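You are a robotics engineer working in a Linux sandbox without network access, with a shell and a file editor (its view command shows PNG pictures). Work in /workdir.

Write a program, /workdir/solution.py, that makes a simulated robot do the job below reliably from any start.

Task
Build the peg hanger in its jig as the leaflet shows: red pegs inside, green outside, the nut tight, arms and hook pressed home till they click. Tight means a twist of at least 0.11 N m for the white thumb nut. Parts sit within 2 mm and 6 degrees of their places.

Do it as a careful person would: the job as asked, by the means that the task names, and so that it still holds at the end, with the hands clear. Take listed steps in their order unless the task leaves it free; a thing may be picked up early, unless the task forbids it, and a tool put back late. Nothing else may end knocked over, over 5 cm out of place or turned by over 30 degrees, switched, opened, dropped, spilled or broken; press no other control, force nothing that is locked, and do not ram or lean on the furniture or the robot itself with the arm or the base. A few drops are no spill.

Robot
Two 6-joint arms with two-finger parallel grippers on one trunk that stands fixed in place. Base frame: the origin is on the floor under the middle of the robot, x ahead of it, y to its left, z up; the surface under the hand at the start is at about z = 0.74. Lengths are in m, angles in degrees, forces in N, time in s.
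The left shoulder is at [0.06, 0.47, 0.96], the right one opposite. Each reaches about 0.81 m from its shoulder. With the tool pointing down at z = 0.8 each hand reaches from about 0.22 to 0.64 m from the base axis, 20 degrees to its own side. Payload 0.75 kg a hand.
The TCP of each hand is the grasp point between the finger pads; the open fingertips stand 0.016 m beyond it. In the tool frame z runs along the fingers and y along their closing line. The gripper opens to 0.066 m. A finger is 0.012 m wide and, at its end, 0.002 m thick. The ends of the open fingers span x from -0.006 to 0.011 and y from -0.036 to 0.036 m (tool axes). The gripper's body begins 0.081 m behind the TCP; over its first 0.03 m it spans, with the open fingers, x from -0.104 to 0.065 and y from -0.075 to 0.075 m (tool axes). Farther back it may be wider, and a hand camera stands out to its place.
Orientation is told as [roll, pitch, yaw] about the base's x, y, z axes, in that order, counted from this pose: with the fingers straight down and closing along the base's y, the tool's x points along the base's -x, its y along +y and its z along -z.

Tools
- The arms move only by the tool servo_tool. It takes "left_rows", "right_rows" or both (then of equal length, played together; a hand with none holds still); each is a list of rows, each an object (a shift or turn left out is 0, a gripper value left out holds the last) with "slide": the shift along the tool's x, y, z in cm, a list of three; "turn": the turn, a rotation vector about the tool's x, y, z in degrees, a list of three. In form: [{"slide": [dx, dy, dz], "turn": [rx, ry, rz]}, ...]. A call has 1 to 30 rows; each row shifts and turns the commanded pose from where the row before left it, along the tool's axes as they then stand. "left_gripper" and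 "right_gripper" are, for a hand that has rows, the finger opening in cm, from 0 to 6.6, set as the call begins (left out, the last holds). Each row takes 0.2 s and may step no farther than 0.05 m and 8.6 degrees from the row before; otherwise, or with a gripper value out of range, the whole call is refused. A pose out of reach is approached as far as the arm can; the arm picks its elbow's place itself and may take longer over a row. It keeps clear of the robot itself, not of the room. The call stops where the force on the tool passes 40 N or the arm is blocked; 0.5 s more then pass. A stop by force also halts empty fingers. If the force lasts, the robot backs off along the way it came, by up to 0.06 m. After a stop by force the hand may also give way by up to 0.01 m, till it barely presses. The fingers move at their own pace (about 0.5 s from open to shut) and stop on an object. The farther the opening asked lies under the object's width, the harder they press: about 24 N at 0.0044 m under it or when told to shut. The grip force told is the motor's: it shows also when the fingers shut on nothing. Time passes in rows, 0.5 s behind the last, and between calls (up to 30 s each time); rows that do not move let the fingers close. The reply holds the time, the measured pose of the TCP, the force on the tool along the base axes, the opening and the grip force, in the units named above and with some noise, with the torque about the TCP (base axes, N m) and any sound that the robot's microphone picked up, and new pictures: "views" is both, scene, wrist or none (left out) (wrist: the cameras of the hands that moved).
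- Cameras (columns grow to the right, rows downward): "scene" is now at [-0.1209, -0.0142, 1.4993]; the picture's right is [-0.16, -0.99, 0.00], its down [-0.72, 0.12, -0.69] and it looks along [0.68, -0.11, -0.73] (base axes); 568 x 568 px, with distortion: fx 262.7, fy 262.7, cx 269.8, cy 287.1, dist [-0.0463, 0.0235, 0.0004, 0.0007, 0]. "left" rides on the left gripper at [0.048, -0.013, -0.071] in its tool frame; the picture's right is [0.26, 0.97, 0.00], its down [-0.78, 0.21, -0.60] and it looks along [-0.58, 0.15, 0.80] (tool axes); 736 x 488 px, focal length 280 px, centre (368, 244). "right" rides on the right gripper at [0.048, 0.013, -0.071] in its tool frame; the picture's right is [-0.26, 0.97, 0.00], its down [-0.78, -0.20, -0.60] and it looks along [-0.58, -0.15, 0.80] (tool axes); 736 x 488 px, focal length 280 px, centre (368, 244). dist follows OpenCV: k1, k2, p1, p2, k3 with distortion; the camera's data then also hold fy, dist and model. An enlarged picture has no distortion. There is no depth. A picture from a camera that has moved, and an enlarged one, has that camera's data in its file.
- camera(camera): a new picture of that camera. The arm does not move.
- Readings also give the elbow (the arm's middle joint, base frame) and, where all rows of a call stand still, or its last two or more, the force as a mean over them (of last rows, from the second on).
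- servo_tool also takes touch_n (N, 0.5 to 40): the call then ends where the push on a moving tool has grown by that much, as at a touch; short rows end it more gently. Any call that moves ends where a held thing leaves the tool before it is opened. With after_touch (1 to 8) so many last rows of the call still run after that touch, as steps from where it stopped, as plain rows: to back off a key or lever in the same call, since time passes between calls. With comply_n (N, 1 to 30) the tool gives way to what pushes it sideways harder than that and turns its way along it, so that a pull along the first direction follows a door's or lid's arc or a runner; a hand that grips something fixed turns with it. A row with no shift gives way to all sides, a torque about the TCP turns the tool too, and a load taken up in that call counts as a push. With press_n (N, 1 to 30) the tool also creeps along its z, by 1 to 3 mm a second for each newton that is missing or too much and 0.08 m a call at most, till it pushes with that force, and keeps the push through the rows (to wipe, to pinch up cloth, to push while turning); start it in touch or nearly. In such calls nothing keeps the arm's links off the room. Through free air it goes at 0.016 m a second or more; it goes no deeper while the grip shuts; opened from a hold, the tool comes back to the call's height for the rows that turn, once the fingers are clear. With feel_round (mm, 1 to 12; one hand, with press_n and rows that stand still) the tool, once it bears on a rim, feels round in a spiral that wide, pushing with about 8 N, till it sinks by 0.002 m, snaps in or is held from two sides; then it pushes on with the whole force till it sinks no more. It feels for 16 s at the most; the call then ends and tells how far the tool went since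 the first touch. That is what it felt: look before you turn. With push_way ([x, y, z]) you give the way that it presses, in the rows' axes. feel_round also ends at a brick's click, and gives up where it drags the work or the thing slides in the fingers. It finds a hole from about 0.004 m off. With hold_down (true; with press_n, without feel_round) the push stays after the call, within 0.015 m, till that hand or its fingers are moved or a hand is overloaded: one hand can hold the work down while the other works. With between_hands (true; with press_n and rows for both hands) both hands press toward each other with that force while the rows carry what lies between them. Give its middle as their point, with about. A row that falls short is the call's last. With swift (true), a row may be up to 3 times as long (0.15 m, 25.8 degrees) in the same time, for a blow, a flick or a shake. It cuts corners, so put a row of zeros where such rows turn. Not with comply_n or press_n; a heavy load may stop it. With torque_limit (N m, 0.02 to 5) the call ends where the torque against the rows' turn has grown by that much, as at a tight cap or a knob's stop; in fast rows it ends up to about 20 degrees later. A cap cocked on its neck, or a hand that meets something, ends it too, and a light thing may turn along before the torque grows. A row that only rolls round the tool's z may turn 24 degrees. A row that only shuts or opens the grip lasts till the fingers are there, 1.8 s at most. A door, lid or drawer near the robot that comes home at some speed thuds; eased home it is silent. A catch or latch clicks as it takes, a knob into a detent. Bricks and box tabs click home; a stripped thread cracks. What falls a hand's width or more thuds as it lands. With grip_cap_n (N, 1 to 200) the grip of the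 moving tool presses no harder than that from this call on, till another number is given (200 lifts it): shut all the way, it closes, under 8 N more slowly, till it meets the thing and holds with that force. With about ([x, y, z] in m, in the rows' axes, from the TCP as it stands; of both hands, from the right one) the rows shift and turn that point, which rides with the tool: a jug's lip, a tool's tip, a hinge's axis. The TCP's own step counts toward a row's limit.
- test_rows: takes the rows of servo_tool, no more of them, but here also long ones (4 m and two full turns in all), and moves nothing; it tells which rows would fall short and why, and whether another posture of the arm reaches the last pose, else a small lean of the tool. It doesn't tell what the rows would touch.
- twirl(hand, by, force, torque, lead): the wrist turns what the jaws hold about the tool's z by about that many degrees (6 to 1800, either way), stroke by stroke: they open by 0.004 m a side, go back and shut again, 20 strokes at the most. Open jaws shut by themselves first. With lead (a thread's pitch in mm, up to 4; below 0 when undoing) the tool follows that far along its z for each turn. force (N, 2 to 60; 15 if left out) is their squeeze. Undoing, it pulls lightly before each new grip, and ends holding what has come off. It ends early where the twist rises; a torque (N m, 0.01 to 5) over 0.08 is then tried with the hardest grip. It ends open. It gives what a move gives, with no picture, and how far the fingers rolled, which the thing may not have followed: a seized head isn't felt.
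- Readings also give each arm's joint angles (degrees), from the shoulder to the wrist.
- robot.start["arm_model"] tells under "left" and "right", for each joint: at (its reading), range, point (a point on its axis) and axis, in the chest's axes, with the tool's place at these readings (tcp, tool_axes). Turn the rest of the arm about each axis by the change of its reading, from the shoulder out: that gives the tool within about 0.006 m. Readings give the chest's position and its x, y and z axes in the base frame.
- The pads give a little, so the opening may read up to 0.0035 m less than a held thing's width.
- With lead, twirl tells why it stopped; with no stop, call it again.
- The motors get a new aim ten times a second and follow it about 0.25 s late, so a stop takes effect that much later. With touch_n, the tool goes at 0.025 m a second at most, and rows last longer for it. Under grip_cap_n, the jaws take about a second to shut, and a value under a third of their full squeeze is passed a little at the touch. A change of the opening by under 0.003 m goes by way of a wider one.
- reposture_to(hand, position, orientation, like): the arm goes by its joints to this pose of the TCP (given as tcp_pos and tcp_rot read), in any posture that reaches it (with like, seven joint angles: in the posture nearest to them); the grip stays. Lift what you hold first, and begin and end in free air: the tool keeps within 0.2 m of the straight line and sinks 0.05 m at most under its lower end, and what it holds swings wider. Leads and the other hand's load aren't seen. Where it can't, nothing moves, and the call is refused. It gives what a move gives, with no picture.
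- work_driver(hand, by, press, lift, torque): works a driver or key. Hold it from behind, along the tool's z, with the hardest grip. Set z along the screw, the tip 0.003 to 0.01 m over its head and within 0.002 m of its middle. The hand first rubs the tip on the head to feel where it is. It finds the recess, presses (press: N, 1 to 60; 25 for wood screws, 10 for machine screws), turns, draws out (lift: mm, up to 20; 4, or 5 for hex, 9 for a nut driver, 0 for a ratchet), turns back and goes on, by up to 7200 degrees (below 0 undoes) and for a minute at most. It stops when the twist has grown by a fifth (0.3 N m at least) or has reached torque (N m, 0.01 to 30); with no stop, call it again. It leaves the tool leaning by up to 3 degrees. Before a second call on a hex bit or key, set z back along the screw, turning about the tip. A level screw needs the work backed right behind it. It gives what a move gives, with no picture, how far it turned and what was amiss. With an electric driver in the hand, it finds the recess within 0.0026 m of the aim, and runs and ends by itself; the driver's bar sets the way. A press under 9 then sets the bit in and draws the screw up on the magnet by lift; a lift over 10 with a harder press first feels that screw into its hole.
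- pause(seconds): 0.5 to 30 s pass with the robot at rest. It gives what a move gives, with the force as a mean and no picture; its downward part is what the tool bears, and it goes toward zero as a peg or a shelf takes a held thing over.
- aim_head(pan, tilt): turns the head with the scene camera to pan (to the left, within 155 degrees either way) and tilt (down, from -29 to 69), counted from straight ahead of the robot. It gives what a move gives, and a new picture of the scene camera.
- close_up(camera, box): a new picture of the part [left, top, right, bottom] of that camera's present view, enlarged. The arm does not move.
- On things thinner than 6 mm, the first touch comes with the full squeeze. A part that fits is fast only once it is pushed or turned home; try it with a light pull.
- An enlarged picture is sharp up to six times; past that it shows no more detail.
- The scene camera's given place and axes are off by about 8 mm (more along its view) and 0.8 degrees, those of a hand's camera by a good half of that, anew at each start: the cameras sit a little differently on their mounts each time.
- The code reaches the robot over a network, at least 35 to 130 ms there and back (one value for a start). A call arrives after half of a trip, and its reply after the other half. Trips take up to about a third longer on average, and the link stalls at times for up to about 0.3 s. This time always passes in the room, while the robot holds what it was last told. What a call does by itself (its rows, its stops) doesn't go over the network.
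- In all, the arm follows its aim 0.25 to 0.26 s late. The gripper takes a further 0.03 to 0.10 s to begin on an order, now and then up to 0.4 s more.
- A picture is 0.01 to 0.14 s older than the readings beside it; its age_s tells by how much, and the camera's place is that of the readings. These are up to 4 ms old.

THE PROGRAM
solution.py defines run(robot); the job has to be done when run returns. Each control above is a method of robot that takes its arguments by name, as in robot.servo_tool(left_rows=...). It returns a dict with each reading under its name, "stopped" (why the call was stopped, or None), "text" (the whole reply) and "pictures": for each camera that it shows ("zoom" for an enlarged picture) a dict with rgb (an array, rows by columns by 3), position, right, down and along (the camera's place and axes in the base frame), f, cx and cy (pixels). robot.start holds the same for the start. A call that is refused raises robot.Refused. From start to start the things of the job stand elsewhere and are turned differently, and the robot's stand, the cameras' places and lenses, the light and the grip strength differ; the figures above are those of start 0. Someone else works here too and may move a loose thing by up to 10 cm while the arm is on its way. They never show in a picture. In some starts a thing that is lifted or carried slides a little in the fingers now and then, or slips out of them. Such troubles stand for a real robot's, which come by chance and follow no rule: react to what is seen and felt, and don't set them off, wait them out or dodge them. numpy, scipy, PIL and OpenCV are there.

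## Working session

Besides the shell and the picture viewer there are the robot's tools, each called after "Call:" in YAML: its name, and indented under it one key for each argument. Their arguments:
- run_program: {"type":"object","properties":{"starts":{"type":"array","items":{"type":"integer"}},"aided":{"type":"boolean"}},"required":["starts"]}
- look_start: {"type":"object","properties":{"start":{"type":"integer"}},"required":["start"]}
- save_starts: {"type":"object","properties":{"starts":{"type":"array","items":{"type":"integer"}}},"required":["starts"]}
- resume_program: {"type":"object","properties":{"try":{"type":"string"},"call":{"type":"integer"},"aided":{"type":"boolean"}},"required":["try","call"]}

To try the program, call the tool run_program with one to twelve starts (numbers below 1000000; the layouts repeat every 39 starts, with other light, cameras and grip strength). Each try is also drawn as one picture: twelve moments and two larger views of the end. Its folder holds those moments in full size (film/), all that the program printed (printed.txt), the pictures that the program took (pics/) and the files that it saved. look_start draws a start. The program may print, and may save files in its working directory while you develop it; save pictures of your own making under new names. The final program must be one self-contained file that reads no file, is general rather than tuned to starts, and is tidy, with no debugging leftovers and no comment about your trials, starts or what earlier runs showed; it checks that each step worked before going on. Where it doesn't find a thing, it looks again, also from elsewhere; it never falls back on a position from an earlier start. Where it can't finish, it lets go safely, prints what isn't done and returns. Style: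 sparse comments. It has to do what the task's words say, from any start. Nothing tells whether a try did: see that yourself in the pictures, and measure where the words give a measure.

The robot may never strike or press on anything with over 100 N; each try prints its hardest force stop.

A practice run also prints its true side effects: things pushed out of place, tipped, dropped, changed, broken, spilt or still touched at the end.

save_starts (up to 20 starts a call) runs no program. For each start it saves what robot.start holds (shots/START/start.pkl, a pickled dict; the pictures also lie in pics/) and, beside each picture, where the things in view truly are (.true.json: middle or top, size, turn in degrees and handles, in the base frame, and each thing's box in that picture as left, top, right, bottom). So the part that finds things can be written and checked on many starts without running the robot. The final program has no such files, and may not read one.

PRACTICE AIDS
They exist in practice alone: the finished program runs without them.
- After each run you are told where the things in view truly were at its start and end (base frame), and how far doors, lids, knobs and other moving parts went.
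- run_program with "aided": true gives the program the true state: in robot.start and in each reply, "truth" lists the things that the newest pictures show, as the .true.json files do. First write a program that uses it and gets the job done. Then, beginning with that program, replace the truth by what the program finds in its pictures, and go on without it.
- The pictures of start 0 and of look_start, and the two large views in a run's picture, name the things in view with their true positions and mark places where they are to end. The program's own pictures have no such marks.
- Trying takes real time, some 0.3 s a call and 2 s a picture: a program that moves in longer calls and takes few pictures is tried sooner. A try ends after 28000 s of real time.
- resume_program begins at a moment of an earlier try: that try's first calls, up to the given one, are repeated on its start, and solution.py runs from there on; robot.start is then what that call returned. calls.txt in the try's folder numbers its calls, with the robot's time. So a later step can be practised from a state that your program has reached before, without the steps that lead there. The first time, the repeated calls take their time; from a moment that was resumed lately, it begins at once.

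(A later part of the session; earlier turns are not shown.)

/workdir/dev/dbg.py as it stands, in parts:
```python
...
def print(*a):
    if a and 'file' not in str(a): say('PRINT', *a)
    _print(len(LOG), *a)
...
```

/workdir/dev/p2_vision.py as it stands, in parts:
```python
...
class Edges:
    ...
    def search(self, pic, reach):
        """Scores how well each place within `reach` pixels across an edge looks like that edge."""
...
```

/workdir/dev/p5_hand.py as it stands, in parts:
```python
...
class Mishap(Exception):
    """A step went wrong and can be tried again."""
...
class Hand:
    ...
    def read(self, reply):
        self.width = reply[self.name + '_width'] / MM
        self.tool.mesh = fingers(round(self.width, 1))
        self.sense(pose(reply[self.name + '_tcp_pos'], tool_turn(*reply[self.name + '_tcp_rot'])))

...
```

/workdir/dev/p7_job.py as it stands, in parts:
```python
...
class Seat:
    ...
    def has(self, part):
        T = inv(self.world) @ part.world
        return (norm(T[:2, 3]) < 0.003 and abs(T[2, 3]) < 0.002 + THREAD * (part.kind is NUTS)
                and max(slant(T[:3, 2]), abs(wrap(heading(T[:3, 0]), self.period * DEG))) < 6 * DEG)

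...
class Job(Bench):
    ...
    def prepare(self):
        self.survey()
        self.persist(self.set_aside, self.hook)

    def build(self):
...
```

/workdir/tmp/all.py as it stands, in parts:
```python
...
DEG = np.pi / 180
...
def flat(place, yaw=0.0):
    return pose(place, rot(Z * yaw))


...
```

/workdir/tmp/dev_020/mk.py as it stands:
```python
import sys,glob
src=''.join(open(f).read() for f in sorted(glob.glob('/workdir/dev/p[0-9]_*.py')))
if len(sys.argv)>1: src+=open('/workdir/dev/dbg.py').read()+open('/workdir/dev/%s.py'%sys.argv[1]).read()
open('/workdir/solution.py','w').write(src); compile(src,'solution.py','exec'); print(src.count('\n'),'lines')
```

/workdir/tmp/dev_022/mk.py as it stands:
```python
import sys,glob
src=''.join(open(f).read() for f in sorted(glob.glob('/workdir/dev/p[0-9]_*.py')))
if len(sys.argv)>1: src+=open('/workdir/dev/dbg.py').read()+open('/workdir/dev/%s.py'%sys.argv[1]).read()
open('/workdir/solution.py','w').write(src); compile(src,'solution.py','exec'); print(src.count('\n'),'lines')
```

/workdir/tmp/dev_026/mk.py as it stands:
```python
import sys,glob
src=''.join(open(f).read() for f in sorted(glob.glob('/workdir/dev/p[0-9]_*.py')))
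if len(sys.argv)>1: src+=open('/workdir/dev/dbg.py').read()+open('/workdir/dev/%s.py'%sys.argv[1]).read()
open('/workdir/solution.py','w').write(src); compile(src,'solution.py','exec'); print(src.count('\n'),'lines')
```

Call:
run_program:
  starts: [0,1,2,3,4,5,6,7]

```text
start 0: the program ran to its end; ended at 278 s after 198 calls; force stops 0; side effects: none; picture: runs/027_start0/film.png
truly, at the start (base frame, m): white hanger arm middle [0.619, 0.249, 0.759], turned -1.0 degrees; red hanging peg middle [0.511, -0.37, 0.792], turned -91.0 degrees; green hanging peg middle [0.591, -0.371, 0.792], turned -91.0 degrees; white hanger arm middle [0.618, 0.189, 0.759], turned -1.0 degrees; red hanging peg middle [0.511, -0.42, 0.792], turned -91.0 degrees; green hanging peg middle [0.591, -0.421, 0.792], turned -91.0 degrees; white hanger arm middle [0.617, 0.129, 0.759], turned -1.0 degrees; red hanging peg middle [0.51, -0.47, 0.792], turned -91.0 degrees; green hanging peg middle [0.59, -0.471, 0.792], turned -91.0 degrees; white hanger arm middle [0.616, 0.069, 0.759], turned -1.0 degrees; red hanging peg middle [0.51, -0.52, 0.792], turned -91.0 degrees; green hanging peg middle [0.59, -0.521, 0.792], turned -91.0 degrees; purple cover disc middle [0.501, 0.241, 0.754], turned 89.0 degrees; white thumb nut middle [0.499, 0.161, 0.755], turned 89.0 degrees; purple swivel hook middle [0.498, 0.081, 0.795], turned -91.0 degrees; orange t-shirt middle [0.611, 0.479, 0.775], its own corners (two of the hem, then the upper outer ends) [[0.583, 0.445, 0.746], [0.594, 0.503, 0.745], [0.579, 0.565, 0.745], [0.648, 0.431, 0.745]], the middle of its top edge [0.627, 0.535, 0.766], 20% lying open
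truly, at the end (base frame, m): white hanger arm middle [0.63, -0.151, 0.83], turned -1.0 degrees; red hanging peg middle [0.511, -0.37, 0.792], turned -91.0 degrees; green hanging peg middle [0.591, -0.371, 0.792], turned -91.0 degrees; white hanger arm middle [0.556, -0.075, 0.83], turned 89.0 degrees; red hanging peg middle [0.511, -0.42, 0.792], turned -91.0 degrees; green hanging peg middle [0.591, -0.421, 0.792], turned -91.0 degrees; white hanger arm middle [0.617, 0.13, 0.759], turned -1.0 degrees; red hanging peg middle [0.51, -0.47, 0.792], turned -91.0 degrees; green hanging peg middle [0.59, -0.471, 0.792], turned -91.0 degrees; red hanging peg middle [0.51, -0.52, 0.792], turned -91.0 degrees; green hanging peg middle [0.59, -0.521, 0.792], turned -91.0 degrees; purple cover disc middle [0.5, 0.242, 0.754], turned 89.0 degrees; white thumb nut middle [0.499, 0.162, 0.755], turned 89.0 degrees; purple swivel hook middle [0.336, -0.089, 0.786], turned -61.0 degrees; purple hanger hub middle [0.555, -0.15, 0.84], turned -91.0 degrees; arm board middle [0.579, 0.16, 0.75], turned -91.0 degrees
74 Trying again: the arm is not where it was.
198 done

start 1: the program ran to its end; ended at 574 s after 369 calls; force stops 0; side effects: none; picture: runs/027_start1/film.png
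truly, at the start (base frame, m): white hanger arm middle [0.616, 0.241, 0.759], turned 2.0 degrees; red hanging peg middle [0.52, -0.376, 0.792], turned -90.0 degrees; green hanging peg middle [0.6, -0.376, 0.792], turned -90.0 degrees; white hanger arm middle [0.618, 0.181, 0.759], turned 2.0 degrees; red hanging peg middle [0.52, -0.426, 0.792], turned -90.0 degrees; green hanging peg middle [0.6, -0.426, 0.792], turned -90.0 degrees; white hanger arm middle [0.619, 0.121, 0.759], turned 2.0 degrees; red hanging peg middle [0.52, -0.476, 0.792], turned -90.0 degrees; green hanging peg middle [0.6, -0.476, 0.792], turned -90.0 degrees; white hanger arm middle [0.621, 0.061, 0.759], turned 2.0 degrees; red hanging peg middle [0.519, -0.526, 0.792], turned -90.0 degrees; green hanging peg middle [0.599, -0.526, 0.792], turned -90.0 degrees; purple cover disc middle [0.498, 0.227, 0.754], turned 92.0 degrees; white thumb nut middle [0.5, 0.147, 0.755], turned 92.0 degrees; purple swivel hook middle [0.502, 0.067, 0.795], turned -88.0 degrees; peg board middle [0.57, -0.451, 0.777], turned -90.0 degrees
truly, at the end (base frame, m): white hanger arm middle [0.63, -0.15, 0.83], turned 0.0 degrees; red hanging peg middle [0.52, -0.376, 0.792], turned -90.0 degrees; green hanging peg middle [0.6, -0.376, 0.792], turned -90.0 degrees; white hanger arm middle [0.556, -0.075, 0.83], turned 90.0 degrees; red hanging peg middle [0.52, -0.426, 0.792], turned -90.0 degrees; green hanging peg middle [0.6, -0.426, 0.792], turned -90.0 degrees; white hanger arm middle [0.556, -0.224, 0.83], turned -90.0 degrees; red hanging peg middle [0.52, -0.476, 0.792], turned -90.0 degrees; green hanging peg middle [0.6, -0.476, 0.792], turned -90.0 degrees; white hanger arm middle [0.481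, -0.15, 0.83], turned 180.0 degrees; red hanging peg middle [0.519, -0.526, 0.792], turned -90.0 degrees; green hanging peg middle [0.599, -0.526, 0.792], turned -90.0 degrees; purple cover disc middle [0.556, -0.15, 0.846], turned -50.0 degrees; white thumb nut middle [0.499, 0.147, 0.755], turned 92.0 degrees; purple swivel hook middle [0.333, -0.091, 0.786], turned -60.0 degrees; purple hanger hub middle [0.555, -0.15, 0.84], turned -90.0 degrees
174 Trying again: the arm is not where it was.
369 done

start 2: the program ran to its end; ended at 455 s after 297 calls; force stops 0; side effects: none; picture: runs/027_start2/film.png
truly, at the start (base frame, m): white hanger arm middle [0.62, 0.255, 0.759], turned -4.0 degrees; red hanging peg middle [0.521, -0.367, 0.792], turned -94.0 degrees; green hanging peg middle [0.601, -0.374, 0.792], turned -94.0 degrees; white hanger arm middle [0.615, 0.195, 0.759], turned -4.0 degrees; red hanging peg middle [0.517, -0.417, 0.792], turned -94.0 degrees; green hanging peg middle [0.597, -0.423, 0.792], turned -94.0 degrees; white hanger arm middle [0.611, 0.135, 0.759], turned -4.0 degrees; red hanging peg middle [0.513, -0.467, 0.792], turned -94.0 degrees; green hanging peg middle [0.593, -0.473, 0.792], turned -94.0 degrees; white hanger arm middle [0.607, 0.075, 0.759], turned -4.0 degrees; red hanging peg middle [0.509, -0.517, 0.792], turned -94.0 degrees; green hanging peg middle [0.589, -0.523, 0.792], turned -94.0 degrees; purple cover disc middle [0.501, 0.253, 0.754], turned 86.0 degrees; white thumb nut middle [0.495, 0.174, 0.755], turned 86.0 degrees; purple swivel hook middle [0.489, 0.094, 0.795], turned -94.0 degrees; orange t-shirt middle [0.611, 0.479, 0.775], its own corners (two of the hem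, then the upper outer ends) [[0.583, 0.445, 0.746], [0.594, 0.503, 0.745], [0.579, 0.565, 0.745], [0.648, 0.431, 0.745]], the middle of its top edge [0.627, 0.535, 0.766], 20% lying open
truly, at the end (base frame, m): white hanger arm middle [0.63, -0.149, 0.829], turned 1.0 degrees; red hanging peg middle [0.521, -0.367, 0.792], turned -95.0 degrees; green hanging peg middle [0.601, -0.373, 0.792], turned -95.0 degrees; white hanger arm middle [0.556, -0.075, 0.83], turned 89.0 degrees; red hanging peg middle [0.627, -0.15, 0.817], turned -88.0 degrees; green hanging peg middle [0.679, -0.149, 0.817], turned -97.0 degrees; white hanger arm middle [0.611, 0.135, 0.759], turned -4.0 degrees; red hanging peg middle [0.556, -0.078, 0.817], turned -90.0 degrees; green hanging peg middle [0.593, -0.473, 0.792], turned -95.0 degrees; white hanger arm middle [0.607, 0.075, 0.759], turned -4.0 degrees; red hanging peg middle [0.509, -0.516, 0.792], turned -95.0 degrees; green hanging peg middle [0.589, -0.523, 0.792], turned -95.0 degrees; purple cover disc middle [0.501, 0.254, 0.754], turned 86.0 degrees; white thumb nut middle [0.495, 0.174, 0.755], turned 86.0 degrees; purple swivel hook middle [0.329, -0.093, 0.786], turned -61.0 degrees; purple hanger hub middle [0.555, -0.15, 0.841], turned -90.0 degrees
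297 done

start 3: the program ran to its end; ended at 441 s after 302 calls; force stops 0; side effects: none; picture: runs/027_start3/film.png
truly, at the start (base frame, m): white hanger arm middle [0.614, 0.245, 0.759], turned 0.0 degrees; red hanging peg middle [0.524, -0.375, 0.792], turned -89.0 degrees; green hanging peg middle [0.604, -0.374, 0.792], turned -89.0 degrees; white hanger arm middle [0.614, 0.185, 0.759], turned 0.0 degrees; red hanging peg middle [0.525, -0.425, 0.792], turned -89.0 degrees; green hanging peg middle [0.605, -0.424, 0.792], turned -89.0 degrees; white hanger arm middle [0.614, 0.125, 0.759], turned 0.0 degrees; red hanging peg middle [0.525, -0.475, 0.792], turned -89.0 degrees; green hanging peg middle [0.605, -0.474, 0.792], turned -89.0 degrees; white hanger arm middle [0.614, 0.065, 0.759], turned 0.0 degrees; red hanging peg middle [0.526, -0.525, 0.792], turned -89.0 degrees; green hanging peg middle [0.606, -0.524, 0.792], turned -89.0 degrees; purple cover disc middle [0.495, 0.235, 0.754], turned 90.0 degrees; white thumb nut middle [0.495, 0.155, 0.755], turned 90.0 degrees; purple swivel hook middle [0.495, 0.075, 0.795], turned -90.0 degrees; purple hanger hub middle [0.555, -0.15, 0.84], turned -90.0 degrees
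truly, at the end (base frame, m): white hanger arm middle [0.629, -0.152, 0.829], turned -1.0 degrees; red hanging peg middle [0.626, -0.152, 0.817], turned -93.0 degrees; green hanging peg middle [0.678, -0.152, 0.817], turned -90.0 degrees; white hanger arm middle [0.555, -0.076, 0.83], turned 89.0 degrees; red hanging peg middle [0.555, -0.079, 0.817], turned 89.0 degrees; green hanging peg middle [0.605, -0.424, 0.792], turned -89.0 degrees; white hanger arm middle [0.614, 0.125, 0.759], turned 0.0 degrees; red hanging peg middle [0.526, -0.475, 0.792], turned -89.0 degrees; green hanging peg middle [0.605, -0.474, 0.792], turned -89.0 degrees; white hanger arm middle [0.614, 0.065, 0.759], turned 0.0 degrees; red hanging peg middle [0.527, -0.525, 0.792], turned -89.0 degrees; green hanging peg middle [0.606, -0.524, 0.792], turned -89.0 degrees; purple cover disc middle [0.495, 0.235, 0.754], turned 90.0 degrees; white thumb nut middle [0.495, 0.155, 0.755], turned 90.0 degrees; purple swivel hook middle [0.332, -0.081, 0.786], turned -59.0 degrees; purple hanger hub middle [0.554, -0.151, 0.841], turned -91.0 degrees
219 Trying again: the red peg is not where it was.
302 done

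start 4: the program ran to its end; ended at 289 s after 198 calls; force stops 0; side effects: none; picture: runs/027_start4/film.png
truly, at the start (base frame, m): white hanger arm middle [0.62, 0.239, 0.759], turned -2.0 degrees; red hanging peg middle [0.524, -0.384, 0.792], turned -93.0 degrees; green hanging peg middle [0.604, -0.389, 0.792], turned -93.0 degrees; white hanger arm middle [0.618, 0.179, 0.759], turned -2.0 degrees; red hanging peg middle [0.522, -0.434, 0.792], turned -93.0 degrees; green hanging peg middle [0.601, -0.439, 0.792], turned -93.0 degrees; white hanger arm middle [0.616, 0.119, 0.759], turned -2.0 degrees; red hanging peg middle [0.519, -0.484, 0.792], turned -93.0 degrees; green hanging peg middle [0.599, -0.489, 0.792], turned -93.0 degrees; white hanger arm middle [0.613, 0.059, 0.759], turned -2.0 degrees; red hanging peg middle [0.516, -0.534, 0.792], turned -93.0 degrees; green hanging peg middle [0.596, -0.538, 0.792], turned -93.0 degrees; purple cover disc middle [0.502, 0.233, 0.754], turned 88.0 degrees; white thumb nut middle [0.498, 0.153, 0.755], turned 88.0 degrees; purple swivel hook middle [0.495, 0.073, 0.795], turned -92.0 degrees; purple hanger hub middle [0.555, -0.15, 0.84], turned -90.0 degrees
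truly, at the end (base frame, m): white hanger arm middle [0.63, -0.15, 0.83], turned 0.0 degrees; red hanging peg middle [0.524, -0.384, 0.792], turned -93.0 degrees; green hanging peg middle [0.604, -0.389, 0.792], turned -93.0 degrees; white hanger arm middle [0.556, -0.075, 0.83], turned 89.0 degrees; red hanging peg middle [0.522, -0.434, 0.792], turned -93.0 degrees; green hanging peg middle [0.601, -0.439, 0.792], turned -93.0 degrees; white hanger arm middle [0.615, 0.119, 0.759], turned -2.0 degrees; red hanging peg middle [0.519, -0.484, 0.792], turned -93.0 degrees; green hanging peg middle [0.599, -0.489, 0.792], turned -93.0 degrees; red hanging peg middle [0.516, -0.534, 0.792], turned -93.0 degrees; green hanging peg middle [0.596, -0.538, 0.792], turned -93.0 degrees; purple cover disc middle [0.501, 0.234, 0.754], turned 88.0 degrees; white thumb nut middle [0.498, 0.154, 0.755], turned 88.0 degrees; purple swivel hook middle [0.332, -0.089, 0.786], turned -61.0 degrees; purple hanger hub middle [0.555, -0.15, 0.84], turned -90.0 degrees; arm board middle [0.578, 0.151, 0.75], turned -92.0 degrees
104 Trying again: the place for the arm is not where it was.
198 done

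start 5: the program ran to its end; ended at 420 s after 263 calls; force stops 0; side effects: none; picture: runs/027_start5/film.png
truly, at the start (base frame, m): white hanger arm middle [0.614, 0.245, 0.759], turned 0.0 degrees; red hanging peg middle [0.522, -0.377, 0.792], turned -94.0 degrees; green hanging peg middle [0.602, -0.383, 0.792], turned -94.0 degrees; white hanger arm middle [0.614, 0.185, 0.759], turned 0.0 degrees; red hanging peg middle [0.518, -0.427, 0.792], turned -94.0 degrees; green hanging peg middle [0.598, -0.433, 0.792], turned -94.0 degrees; white hanger arm middle [0.614, 0.125, 0.759], turned 0.0 degrees; red hanging peg middle [0.514, -0.477, 0.792], turned -94.0 degrees; green hanging peg middle [0.594, -0.483, 0.792], turned -94.0 degrees; white hanger arm middle [0.614, 0.065, 0.759], turned 0.0 degrees; red hanging peg middle [0.511, -0.527, 0.792], turned -94.0 degrees; green hanging peg middle [0.59, -0.533, 0.792], turned -94.0 degrees; purple cover disc middle [0.495, 0.235, 0.754], turned 90.0 degrees; white thumb nut middle [0.495, 0.155, 0.755], turned 90.0 degrees; purple swivel hook middle [0.495, 0.075, 0.795], turned -90.0 degrees; purple hanger hub middle [0.555, -0.15, 0.84], turned -90.0 degrees
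truly, at the end (base frame, m): white hanger arm middle [0.629, -0.152, 0.83], turned -1.0 degrees; red hanging peg middle [0.627, -0.151, 0.817], turned 90.0 degrees; green hanging peg middle [0.601, -0.383, 0.792], turned -94.0 degrees; white hanger arm middle [0.557, -0.075, 0.83], turned 89.0 degrees; red hanging peg middle [0.557, -0.078, 0.817], turned 88.0 degrees; green hanging peg middle [0.598, -0.433, 0.792], turned -94.0 degrees; white hanger arm middle [0.614, 0.125, 0.759], turned 0.0 degrees; red hanging peg middle [0.514, -0.477, 0.792], turned -94.0 degrees; green hanging peg middle [0.594, -0.483, 0.792], turned -94.0 degrees; white hanger arm middle [0.614, 0.065, 0.759], turned 0.0 degrees; red hanging peg middle [0.51, -0.527, 0.792], turned -94.0 degrees; green hanging peg middle [0.59, -0.533, 0.792], turned -94.0 degrees; purple cover disc middle [0.495, 0.235, 0.754], turned 90.0 degrees; white thumb nut middle [0.495, 0.155, 0.755], turned 90.0 degrees; purple swivel hook middle [0.335, -0.083, 0.786], turned -60.0 degrees; arm board middle [0.575, 0.155, 0.75], turned -90.0 degrees
187 Trying again: the place for the red peg is not where it was.
263 done

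start 6: the program ran to its end; ended at 400 s after 264 calls; force stops 0; side effects: none; picture: runs/027_start6/film.png
truly, at the start (base frame, m): white hanger arm middle [0.614, 0.245, 0.759], turned 0.0 degrees; red hanging peg middle [0.526, -0.369, 0.792], turned -91.0 degrees; green hanging peg middle [0.606, -0.37, 0.792], turned -91.0 degrees; white hanger arm middle [0.614, 0.185, 0.759], turned 0.0 degrees; red hanging peg middle [0.526, -0.419, 0.792], turned -91.0 degrees; green hanging peg middle [0.606, -0.42, 0.792], turned -91.0 degrees; white hanger arm middle [0.614, 0.125, 0.759], turned 0.0 degrees; red hanging peg middle [0.525, -0.469, 0.792], turned -91.0 degrees; green hanging peg middle [0.605, -0.47, 0.792], turned -91.0 degrees; white hanger arm middle [0.614, 0.065, 0.759], turned 0.0 degrees; red hanging peg middle [0.524, -0.519, 0.792], turned -91.0 degrees; green hanging peg middle [0.604, -0.52, 0.792], turned -91.0 degrees; purple cover disc middle [0.495, 0.235, 0.754], turned 90.0 degrees; white thumb nut middle [0.495, 0.155, 0.755], turned 90.0 degrees; purple swivel hook middle [0.495, 0.075, 0.795], turned -90.0 degrees; arm board middle [0.575, 0.155, 0.75], turned -90.0 degrees
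truly, at the end (base frame, m): white hanger arm middle [0.629, -0.151, 0.83], turned -1.0 degrees; red hanging peg middle [0.526, -0.369, 0.792], turned -91.0 degrees; green hanging peg middle [0.606, -0.37, 0.792], turned -91.0 degrees; white hanger arm middle [0.555, -0.076, 0.83], turned 89.0 degrees; red hanging peg middle [0.526, -0.419, 0.792], turned -91.0 degrees; green hanging peg middle [0.606, -0.42, 0.792], turned -91.0 degrees; white hanger arm middle [0.554, -0.225, 0.83], turned -91.0 degrees; red hanging peg middle [0.525, -0.469, 0.792], turned -91.0 degrees; green hanging peg middle [0.605, -0.47, 0.792], turned -91.0 degrees; white hanger arm middle [0.614, 0.064, 0.759], turned 0.0 degrees; red hanging peg middle [0.524, -0.519, 0.792], turned -91.0 degrees; green hanging peg middle [0.604, -0.52, 0.792], turned -91.0 degrees; purple cover disc middle [0.495, 0.234, 0.754], turned 90.0 degrees; white thumb nut middle [0.495, 0.154, 0.755], turned 90.0 degrees; purple swivel hook middle [0.324, -0.094, 0.786], turned -60.0 degrees; purple hanger hub middle [0.554, -0.15, 0.84], turned -91.0 degrees
155 Trying again: the place for the arm is not where it was.
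264 done

start 7: the program ran to its end; ended at 441 s after 305 calls; force stops 0; side effects: none; picture: runs/027_start7/film.png
truly, at the start (base frame, m): white hanger arm middle [0.614, 0.245, 0.759], turned 0.0 degrees; red hanging peg middle [0.506, -0.384, 0.792], turned -86.0 degrees; green hanging peg middle [0.586, -0.378, 0.792], turned -86.0 degrees; white hanger arm middle [0.614, 0.185, 0.759], turned 0.0 degrees; red hanging peg middle [0.51, -0.434, 0.792], turned -86.0 degrees; green hanging peg middle [0.59, -0.427, 0.792], turned -86.0 degrees; white hanger arm middle [0.614, 0.125, 0.759], turned 0.0 degrees; red hanging peg middle [0.514, -0.483, 0.792], turned -86.0 degrees; green hanging peg middle [0.594, -0.477, 0.792], turned -86.0 degrees; white hanger arm middle [0.614, 0.065, 0.759], turned 0.0 degrees; red hanging peg middle [0.518, -0.533, 0.792], turned -86.0 degrees; green hanging peg middle [0.598, -0.527, 0.792], turned -86.0 degrees; purple cover disc middle [0.495, 0.235, 0.754], turned 90.0 degrees; white thumb nut middle [0.495, 0.155, 0.755], turned 90.0 degrees; purple swivel hook middle [0.495, 0.075, 0.795], turned -90.0 degrees; peg board middle [0.562, -0.455, 0.777], turned -86.0 degrees
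truly, at the end (base frame, m): white hanger arm middle [0.629, -0.148, 0.829], turned 2.0 degrees; red hanging peg middle [0.627, -0.148, 0.817], turned -90.0 degrees; green hanging peg middle [0.679, -0.146, 0.817], turned -90.0 degrees; white hanger arm middle [0.554, -0.075, 0.83], turned 91.0 degrees; red hanging peg middle [0.554, -0.078, 0.817], turned -89.0 degrees; green hanging peg middle [0.59, -0.427, 0.792], turned -86.0 degrees; white hanger arm middle [0.613, 0.125, 0.759], turned 0.0 degrees; red hanging peg middle [0.514, -0.483, 0.792], turned -86.0 degrees; green hanging peg middle [0.594, -0.477, 0.792], turned -86.0 degrees; white hanger arm middle [0.613, 0.065, 0.759], turned 0.0 degrees; red hanging peg middle [0.518, -0.533, 0.792], turned -86.0 degrees; green hanging peg middle [0.598, -0.527, 0.792], turned -86.0 degrees; purple cover disc middle [0.495, 0.235, 0.754], turned 90.0 degrees; white thumb nut middle [0.495, 0.155, 0.755], turned 90.0 degrees; purple swivel hook middle [0.336, -0.089, 0.786], turned -60.0 degrees; purple hanger hub middle [0.555, -0.15, 0.841], turned -89.0 degrees
182 Trying again: the red peg is not where it was.
305 done
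```

```bash
cd /workdir; ls runs/027_start2 | grep -v ckpt; t=runs/027_start2/trace.txt; n=$(grep -n 'FIT green' $t | head -1 | cut -d: -f1); tail -n +$n $t | grep -E 'green|>>|settle|move' | cut -c1-190 | head -70
```

```text
calls.txt
film
film.png
log.pkl
pics
printed.txt
solution.py
trace.txt
tracks.pkl
 248 >> FIT green peg 
 248 >> FIND hook
 249 left move  at [ 339.4  498.5 1009.5] err [-0.5  0.3 -0.3] mm [ 0.1 -0.2 -0.1] deg w 65.4 F [3.7 0.2 0.9] Tz 0.04 
 250 >> FIND green peg
 251    see scene green peg 0.98 [ 0.3  0.2 -0.2] mm [0. 0. 0.] deg 
 251 PLAN green peg Carry 13.5 right at [ 603.8 -411.8  815.9] w 21.8 pick lean 44 yaw 40 goal [ 683.3 -135.7  840.3] yaw 2 lean 43
 251 >> PICK green peg 
 252 right move  at [ 598.9 -421.3  882.6] err [ 1.2 -4.3 -1.8] mm [-0.2 -0.1 -0.3] deg w 65.9 F [-4.5  0.2  1. ] Tz -0.02 
 252 >> SEIZE green peg right   
 253    see right green peg 1.0 [-0.8  0.1  0.5] mm [-0.2  0.1 -0.1] deg 
 254 right move  at [ 598.4 -420.6  853.2] err [ 0.5 -3.6 -1.2] mm [-0.3  0.1 -0.2] deg w 36.0 F [ 1.3 -0.1  2.5] Tz -0.02 
 255    see right green peg 0.99 [-0.2 -0.3  0.8] mm [-0.1  0.5  0.1] deg 
 256 right move  at [ 598.1 -418.2  833.4] err [ 0.2 -1.1 -0.7] mm [ 0.1  0.1 -0.1] deg w 36.0 F [-2.7  0.3  2.9] Tz -0.01 
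 256 right settle True at [ 598.1 -418.2  833.4] err [ 0.2 -1.1 -0.7] mm [ 0.1  0.1 -0.1] deg w 36.0 F [-2.7  0.3  2.9] Tz -0.01 
 258 right move  at [ 598.5 -416.8  899.7] err [0.3 0.9 0.6] mm [0.7 0.2 0. ] deg w 20.3 F [-1.2  0.5 -2.5] Tz 0.00 
 259    see right green peg 1.0 [0.1 0.2 1. ] mm [-0.2  0.1 -0.8] deg 
 259 >> ENTER right 
 260 right move  at [ 677.9 -142.9  937.1] err [ 1.  -3.2  3.3] mm [-0.1  0.  -0. ] deg w 20.3 F [-7.  -3.  -0.1] Tz -0.00 
 261 left move  at [523.5  17.3 951.5] err [-0.1 -2.1  1.7] mm [-0.3  0.  -0.3] deg w 65.4 F [-7.1  6.3 -1.2] Tz -0.06 
 262    see right green peg 0.96 [-0.  -0.1  0.2] mm [0.1 0.  0. ] deg 
 263    see left green peg 0.97 [-0.4  0.5 -0.5] mm [-0.1 -0.  -0.2] deg 
 264 right move  at [ 679.7 -143.5  923.4] err [ 2.8 -3.4  2.7] mm [-0.2 -0.4 -0.4] deg w 20.3 F [1.9 1.1 2.5] Tz 0.03 
 265    see right green peg 0.98 [-0.  -0.1  0.1] mm [ 0.1  0.7 -0.1] deg 
 266    see left green peg 0.97 [-0.4  0.2  0. ] mm [-0.  -0.2  0. ] deg 
 267 right move  at [ 679.2 -144.2  916.3] err [ 2.3 -4.  -3.4] mm [-0.1 -0.1 -0.4] deg w 20.3 F [ 4.1  1.5 -0.1] Tz -0.07 
 269 right settle True at [ 677.2 -141.1  919.2] err [-0.5 -0.2 -0.5] mm [0.5 0.6 0.2] deg w 20.3 F [-3.5 -2.1 -1.4] Tz 0.08 
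 270 right move  at [ 679.4 -142.6  917.8] err [ 2.5 -2.2  7.1] mm [ 0.2 -0.5 -0.1] deg w 20.3 F [2.9 1.1 0.8] Tz 0.00 
 270 REL green peg tip [ 3.1 -2.3 60.1] turn [ 0.2 -0.5 -0.1]
 271 REL green peg tip [ 0.8 -1.  57.7] turn [ 0.5 -0.   0. ]
 272 REL green peg tip [-0.2  0.7 57.5] turn [ 0.6 -0.   0.6]
 273 REL green peg tip [-0.6 -0.  56.4] turn [0.4 0.  0.6]
 274 REL green peg tip [-0.7 -0.  56.1] turn [0.4 0.  0.5]
 276 right move  at [ 678.6 -142.4  919.2] err [ 1.6 -2.3 -1.5] mm [ 0.1  0.3 -0.2] deg w 20.3 F [-2.7 -1.8 -2.7] Tz -0.05 
 277    see right green peg 0.97 [ 0.  -0.   0.2] mm [-0.  -0.3  0.2] deg 
 278    see left green peg 0.99 [-1.1  0.8 -0.3] mm [-0.   0.   0.1] deg 
 281 right settle True at [ 677.3 -140.1  920.9] err [-0.1  0.4  1.3] mm [0.3 0.3 0.3] deg w 20.3 F [ 2.3  0.1 -0.2] Tz 0.01 
 282 right move  at [ 678.3 -140.3  917.6] err [1.3 0.1 7. ] mm [ 0.3 -0.5  0.4] deg w 20.3 F [1.6 2.1 1.9] Tz -0.01 
 282 REL green peg tip [ 1.9  0.3 60.1] turn [ 0.3 -0.5  0.3]
 283 REL green peg tip [-0.5 -0.1 57.8] turn [ 0.1 -0.   0.5]
 284 REL green peg tip [-0.6 -0.2 57.5] turn [ 0.1 -0.   0.5]
 285 REL green peg tip [ 0.6 -2.  54.3] turn [-0.1 -0.3  0.1]
 286    see right green peg 0.94 [ 0.  -0.1  0.2] mm [ 0.1  0.2 -0.1] deg 
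 287    see left green peg 0.98 [-0.4  0.1 -0. ] mm [ 0.  -0.   0.1] deg 
 287 REL green peg tip [ 0.8 -1.8 54.1] turn [-0.2 -0.3  0.1]
 287 >> LOWER right  
 288 right move  at [ 678.7 -140.8  905.9] err [ 1.6 -0.2  3.9] mm [-0.1 -0.5  0.2] deg w 20.3 F [0.9 1.3 3.1] Tz 0.03 
 288 REL green peg tip [ 2.2 -0.4 48.4] turn [-0.1 -0.5  0.2]
 289 right move  at [ 678.8 -140.1  894.6] err [1.7 0.8 3.2] mm [ 0.2 -0.6  0.3] deg w 20.3 F [2.2 1.4 2.1] Tz 0.06 
 289 REL green peg tip [ 2.4  1.  37.1] turn [ 0.2 -0.6  0.3]
 290 right move  at [ 678.7 -140.7  883.9] err [1.6 0.6 3.1] mm [ 0.3 -0.5  0.2] deg w 20.3 F [1.  0.5 3. ] Tz 0.03 
 290 REL green peg tip [ 2.3  0.8 26.4] turn [ 0.3 -0.5  0.2]
 291 right move  at [ 678.1 -140.8  869.7] err [ 1.   0.8 -0.4] mm [ 0.1 -0.1  0.2] deg w 20.3 F [-4.5 -1.8  1.2] Tz -0.01 
 291 REL green peg tip [ 1.1  0.9 12.2] turn [ 0.1 -0.1  0.2]
 292 right move  at [ 678.6 -140.3  865.8] err [1.5 1.6 6.2] mm [ 0.4 -0.6  0.3] deg w 20.3 F [-0.1  0.8  3.1] Tz -0.00 
 292 REL green peg tip [2.3 1.9 8.4] turn [ 0.4 -0.6  0.3]
 294 right move  at [ 679.4 -140.3  909.2] err [ 0.3  0.6 -4.1] mm [0.3 0.2 0.2] deg w 31.4 F [ 0.   0.  -3.1] Tz -0.02 
 295    see right green peg 0.99 [-0.5 -0.2  0.4] mm [-0.5  1.5  1. ] deg 
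 296    see left green peg 0.98 [-0.2  0.4 -0.1] mm [ 0.7 -5.   2.2] deg 
 297 right move  at [ 337.  -497.7 1009.7] err [-2.9  0.5 -0.1] mm [ 0.1 -0.4 -0.6] deg w 31.4 F [ 3.5 -0.2  1.2] Tz 0.00 
 297   est green peg [ 683.7 -136.2  816.6] yaw -2.3 tilt 0.3
 297   est green peg [ 601.  -461.8  792.1] yaw -2.9 tilt 0.1
 297   est green peg [ 598.1 -511.7  792.1] yaw -3.3 tilt 0.2
 297   est green peg [ 595.1 -561.4  792.1] yaw -4.9 tilt 0.3
```

```bash
cd /workdir; cat > dev/an14.py <<'E'
import sys,glob,re,numpy as np
rows={}
for t in sorted(sum([glob.glob('/workdir/runs/%s_start*/trace.txt'%r) for r in sys.argv[1:]],[])):
    L=open(t).read().splitlines()
    for i,l in enumerate(L):
        if '>> LOWER' in l:
            k=i+1; last=None
            while k<len(L) and ('REL' in L[k] or ((' move ' in L[k] or ' trim ' in L[k] or ' push ' in L[k]))) :
                if 'REL' in L[k]: last=L[k]
                k+=1
            after=next((m for m in L[k:k+40] if 'REL' in m),None)
            if last is None: continue
            name=re.search(r'REL (.*) tip',last).group(1).split()[-1]
            v=[float(x) for x in re.findall(r'-?\d+\.\d*',last.split('tip')[1])]
            rows.setdefault(name,[]).append((t.split('/')[-2],last.split()[0],v))
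for name,r in rows.items():
    h=np.array([x[2][2] for x in r]); print(name,len(r),'height pct',np.percentile(h,[0,10,50,75,90,97,100]).round(1),'offset',np.percentile([np.hypot(*x[2][:2]) for x in r],[50,90,100]).round(1), 'yaw',np.percentile([abs(x[2][5]) for x in r],[50,90,100]).round(1))
    print([(x[0][3:],x[1],x[2][:3]) for x in r if x[2][2]>np.percentile(h,93)])
E
python3 dev/an14.py 020 022 026; for s in 82 84 87 88; do grep ' est ' runs/026_start$s/trace.txt | grep -E 'peg|hub' | awk '{printf "%s ", $(NF-2)}'; echo; done
```

```text
disc 36 height pct [-0.2  0.2  1.6  2.7  3.6  4.6  4.8] offset [0.9 1.7 2.5] yaw [0.2 0.3 0.3]
[('_start42', '334', [-1.5, 0.7, 4.7]), ('_start83', '344', [0.7, -1.5, 4.8])]
nut 36 height pct [11.5 11.8 12.4 13.1 14.  14.4 15. ] offset [0.8 1.3 1.8] yaw [0.1 0.2 0.3]
[('_start43', '387', [1.0, -0.2, 14.4]), ('_start44', '387', [1.7, -0.5, 15.0]), ('_start82', '398', [0.2, -0.1, 14.4])]
peg 285 height pct [-0.1  1.8  3.7  4.9  7.   8.3 55.6] offset [1.4 2.6 4.4] yaw [0.1 0.3 0.6]
[('_start17', '548', [1.2, 3.3, 8.3]), ('_start19', '696', [4.4, 0.6, 55.6]), ('_start19', '721', [2.2, 2.6, 7.7]), ('_start41', '547', [2.0, 1.7, 8.8]), ('_start41', '685', [1.7, -0.9, 7.8]), ('_start54', '675', [2.4, 0.2, 7.9]), ('_start39', '716', [2.1, 1.8, 8.1]), ('_start42', '674', [2.2, 1.4, 7.7]), ('_start47', '619', [0.9, -1.9, 35.9]), ('_start48', '690', [1.4, 2.6, 7.8]), ('_start51', '563', [1.4, 2.2, 8.4]), ('_start51', '743', [3.5, 2.6, 10.8]), ('_start53', '676', [3.4, 1.9, 8.3]), ('_start58', '714', [1.5, 1.1, 8.1]), ('_start82', '684', [2.1, 2.3, 8.2]), ('_start83', '561', [-1.3, -1.9, 8.7]), ('_start85', '534', [2.0, 2.6, 8.7]), ('_start87', '521', [2.4, 2.5, 8.2]), ('_start87', '668', [1.6, 1.6, 7.8]), ('_start89', '515', [1.2, 1.1, 8.8])]
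178.8 177.4 -1.9 0.4 -5.1 -0.6 -2.3 -0.4 -1.0 
1.3 0.8 -179.2 -175.6 1.7 1.4 2.1 -177.6 1.3 
-1.9 179.2 177.2 -0.8 -0.8 1.1 178.2 -0.3 -1.0 
0.1 178.8 -3.3 1.1 2.3 -0.7 -4.6 -179.5 -0.3 
```

```bash
cd /workdir; cat > dev/an15.py <<'E'
import sys,glob,re,numpy as np
num=lambda s:[float(x) for x in re.findall(r'-?\d+\.\d*',s)]
R=[]
for t in sorted(sum([glob.glob('/workdir/runs/%s_start*/trace.txt'%r) for r in sys.argv[1:]],[])):
    L=open(t).read().splitlines()
    est=[num(l.split('peg')[1]) for l in L if ' est ' in l and 'peg' in l]; hub=[num(l.split('hub')[1]) for l in L if ' est hub' in l][0]
    if hub[4]>5: continue
    est=np.array(est)
    for i,l in enumerate(L):
        if 'PLAN' in l and 'peg' in l: lean=float(l.split()[-1])
        if '>> LOWER' in l:
            k=i+1; last=None
            while k<len(L) and ('REL' in L[k] or ' move ' in L[k] or ' trim ' in L[k] or ' push ' in L[k] or 'settle' in L[k]):
                if 'REL' in L[k]: last=L[k]; 
                if ' at ' in L[k] and last is None or ' at ' in L[k] and k+1<len(L) and 'REL' in L[k+1]: at=num(L[k].split(' at ')[1])[:3]; F=num(L[k].split(' F ')[1])[:3]
                k+=1
            if last is None or 'peg' not in last: continue
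            v=num(last.split('tip')[1])
            if v[2]>12: continue
            e=est[np.hypot(*(est[:,:2]-at[:2]).T).argmin()]
            R.append((v[2],np.hypot(*v[:2]),lean,(e[3]-hub[3]+90)%180-90,v[5]))
R=np.array(R); print(len(R),'yaw sd',R[:,3].std().round(2),'pct',np.percentile(abs(R[:,3]),[50,90,97,100]).round(1))
for k,name,edges in ((0,'height',[-1,1.5,2.5,4,5.5,7,12]),(1,'offset',[0,.8,1.4,2,2.6,5]),(2,'lean',[0,3,10,20,30,60])):
    print(name,[(a,b,int(m.sum()),round(float(np.sqrt((R[m,3]**2).mean())),1),round(float(abs(R[m,3]).max()),1)) for a,b in zip(edges,edges[1:]) for m in [(R[:,k]>=a)&(R[:,k]<b)] if m.any()])
E
python3 dev/an15.py 020 022 026
```

```text
280 yaw sd 1.31 pct [0.8 1.9 3.4 4.7]
height [(-1, 1.5, 17, 1.0, 1.7), (1.5, 2.5, 41, 1.4, 3.2), (2.5, 4, 97, 1.1, 4.1), (4, 5.5, 70, 1.7, 4.7), (5.5, 7, 28, 1.0, 3.0), (7, 12, 27, 1.4, 4.1)]
offset [(0, 0.8, 48, 1.0, 4.1), (0.8, 1.4, 98, 1.4, 4.4), (1.4, 2, 69, 1.2, 4.5), (2, 2.6, 40, 1.5, 4.3), (2.6, 5, 25, 1.7, 4.7)]
lean [(0, 3, 131, 1.5, 4.7), (3, 10, 8, 1.7, 3.3), (20, 30, 56, 1.1, 1.9), (30, 60, 85, 1.1, 4.3)]
```

```bash
cd /workdir/dev; python3 - <<'E'
def sub(f,a,b):
    s=open(f).read(); assert s.count(a)==1,(f,a,s.count(a)); open(f,'w').write(s.replace(a,b))
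sub('p7_job.py',"self.period * DEG))) < 6 * DEG)","self.period * DEG))) < 5 * DEG)")
E
cat > e13.py <<'E'
def main(j):
    target = (j.reds + j.greens)[int(j.robot.start['left_tcp_pos'][0] * 1e4) % 8]; done = []
    _fit = Job.fit
    def fit(s, part, attempt):
        if part is target and not done:
            done.append(1); orig = s.seat_for
            def wrong(p, exact=True):
                seat = orig(p, exact)
                if p is part: seat.local = seat.local @ flat((0, 0, 0), 10 * DEG)
                return seat
            s.seat_for = wrong
            try: _fit(s, part, attempt)
            finally: del s.seat_for
            raise Mishap('turned on purpose')
        return _fit(s, part, attempt)
    Job.fit = fit
    j.prepare(); j.build()
E
python3 mk.py e13; cp -r /workdir/dev /workdir/tmp/dev_028
```

```text
2013 lines
```

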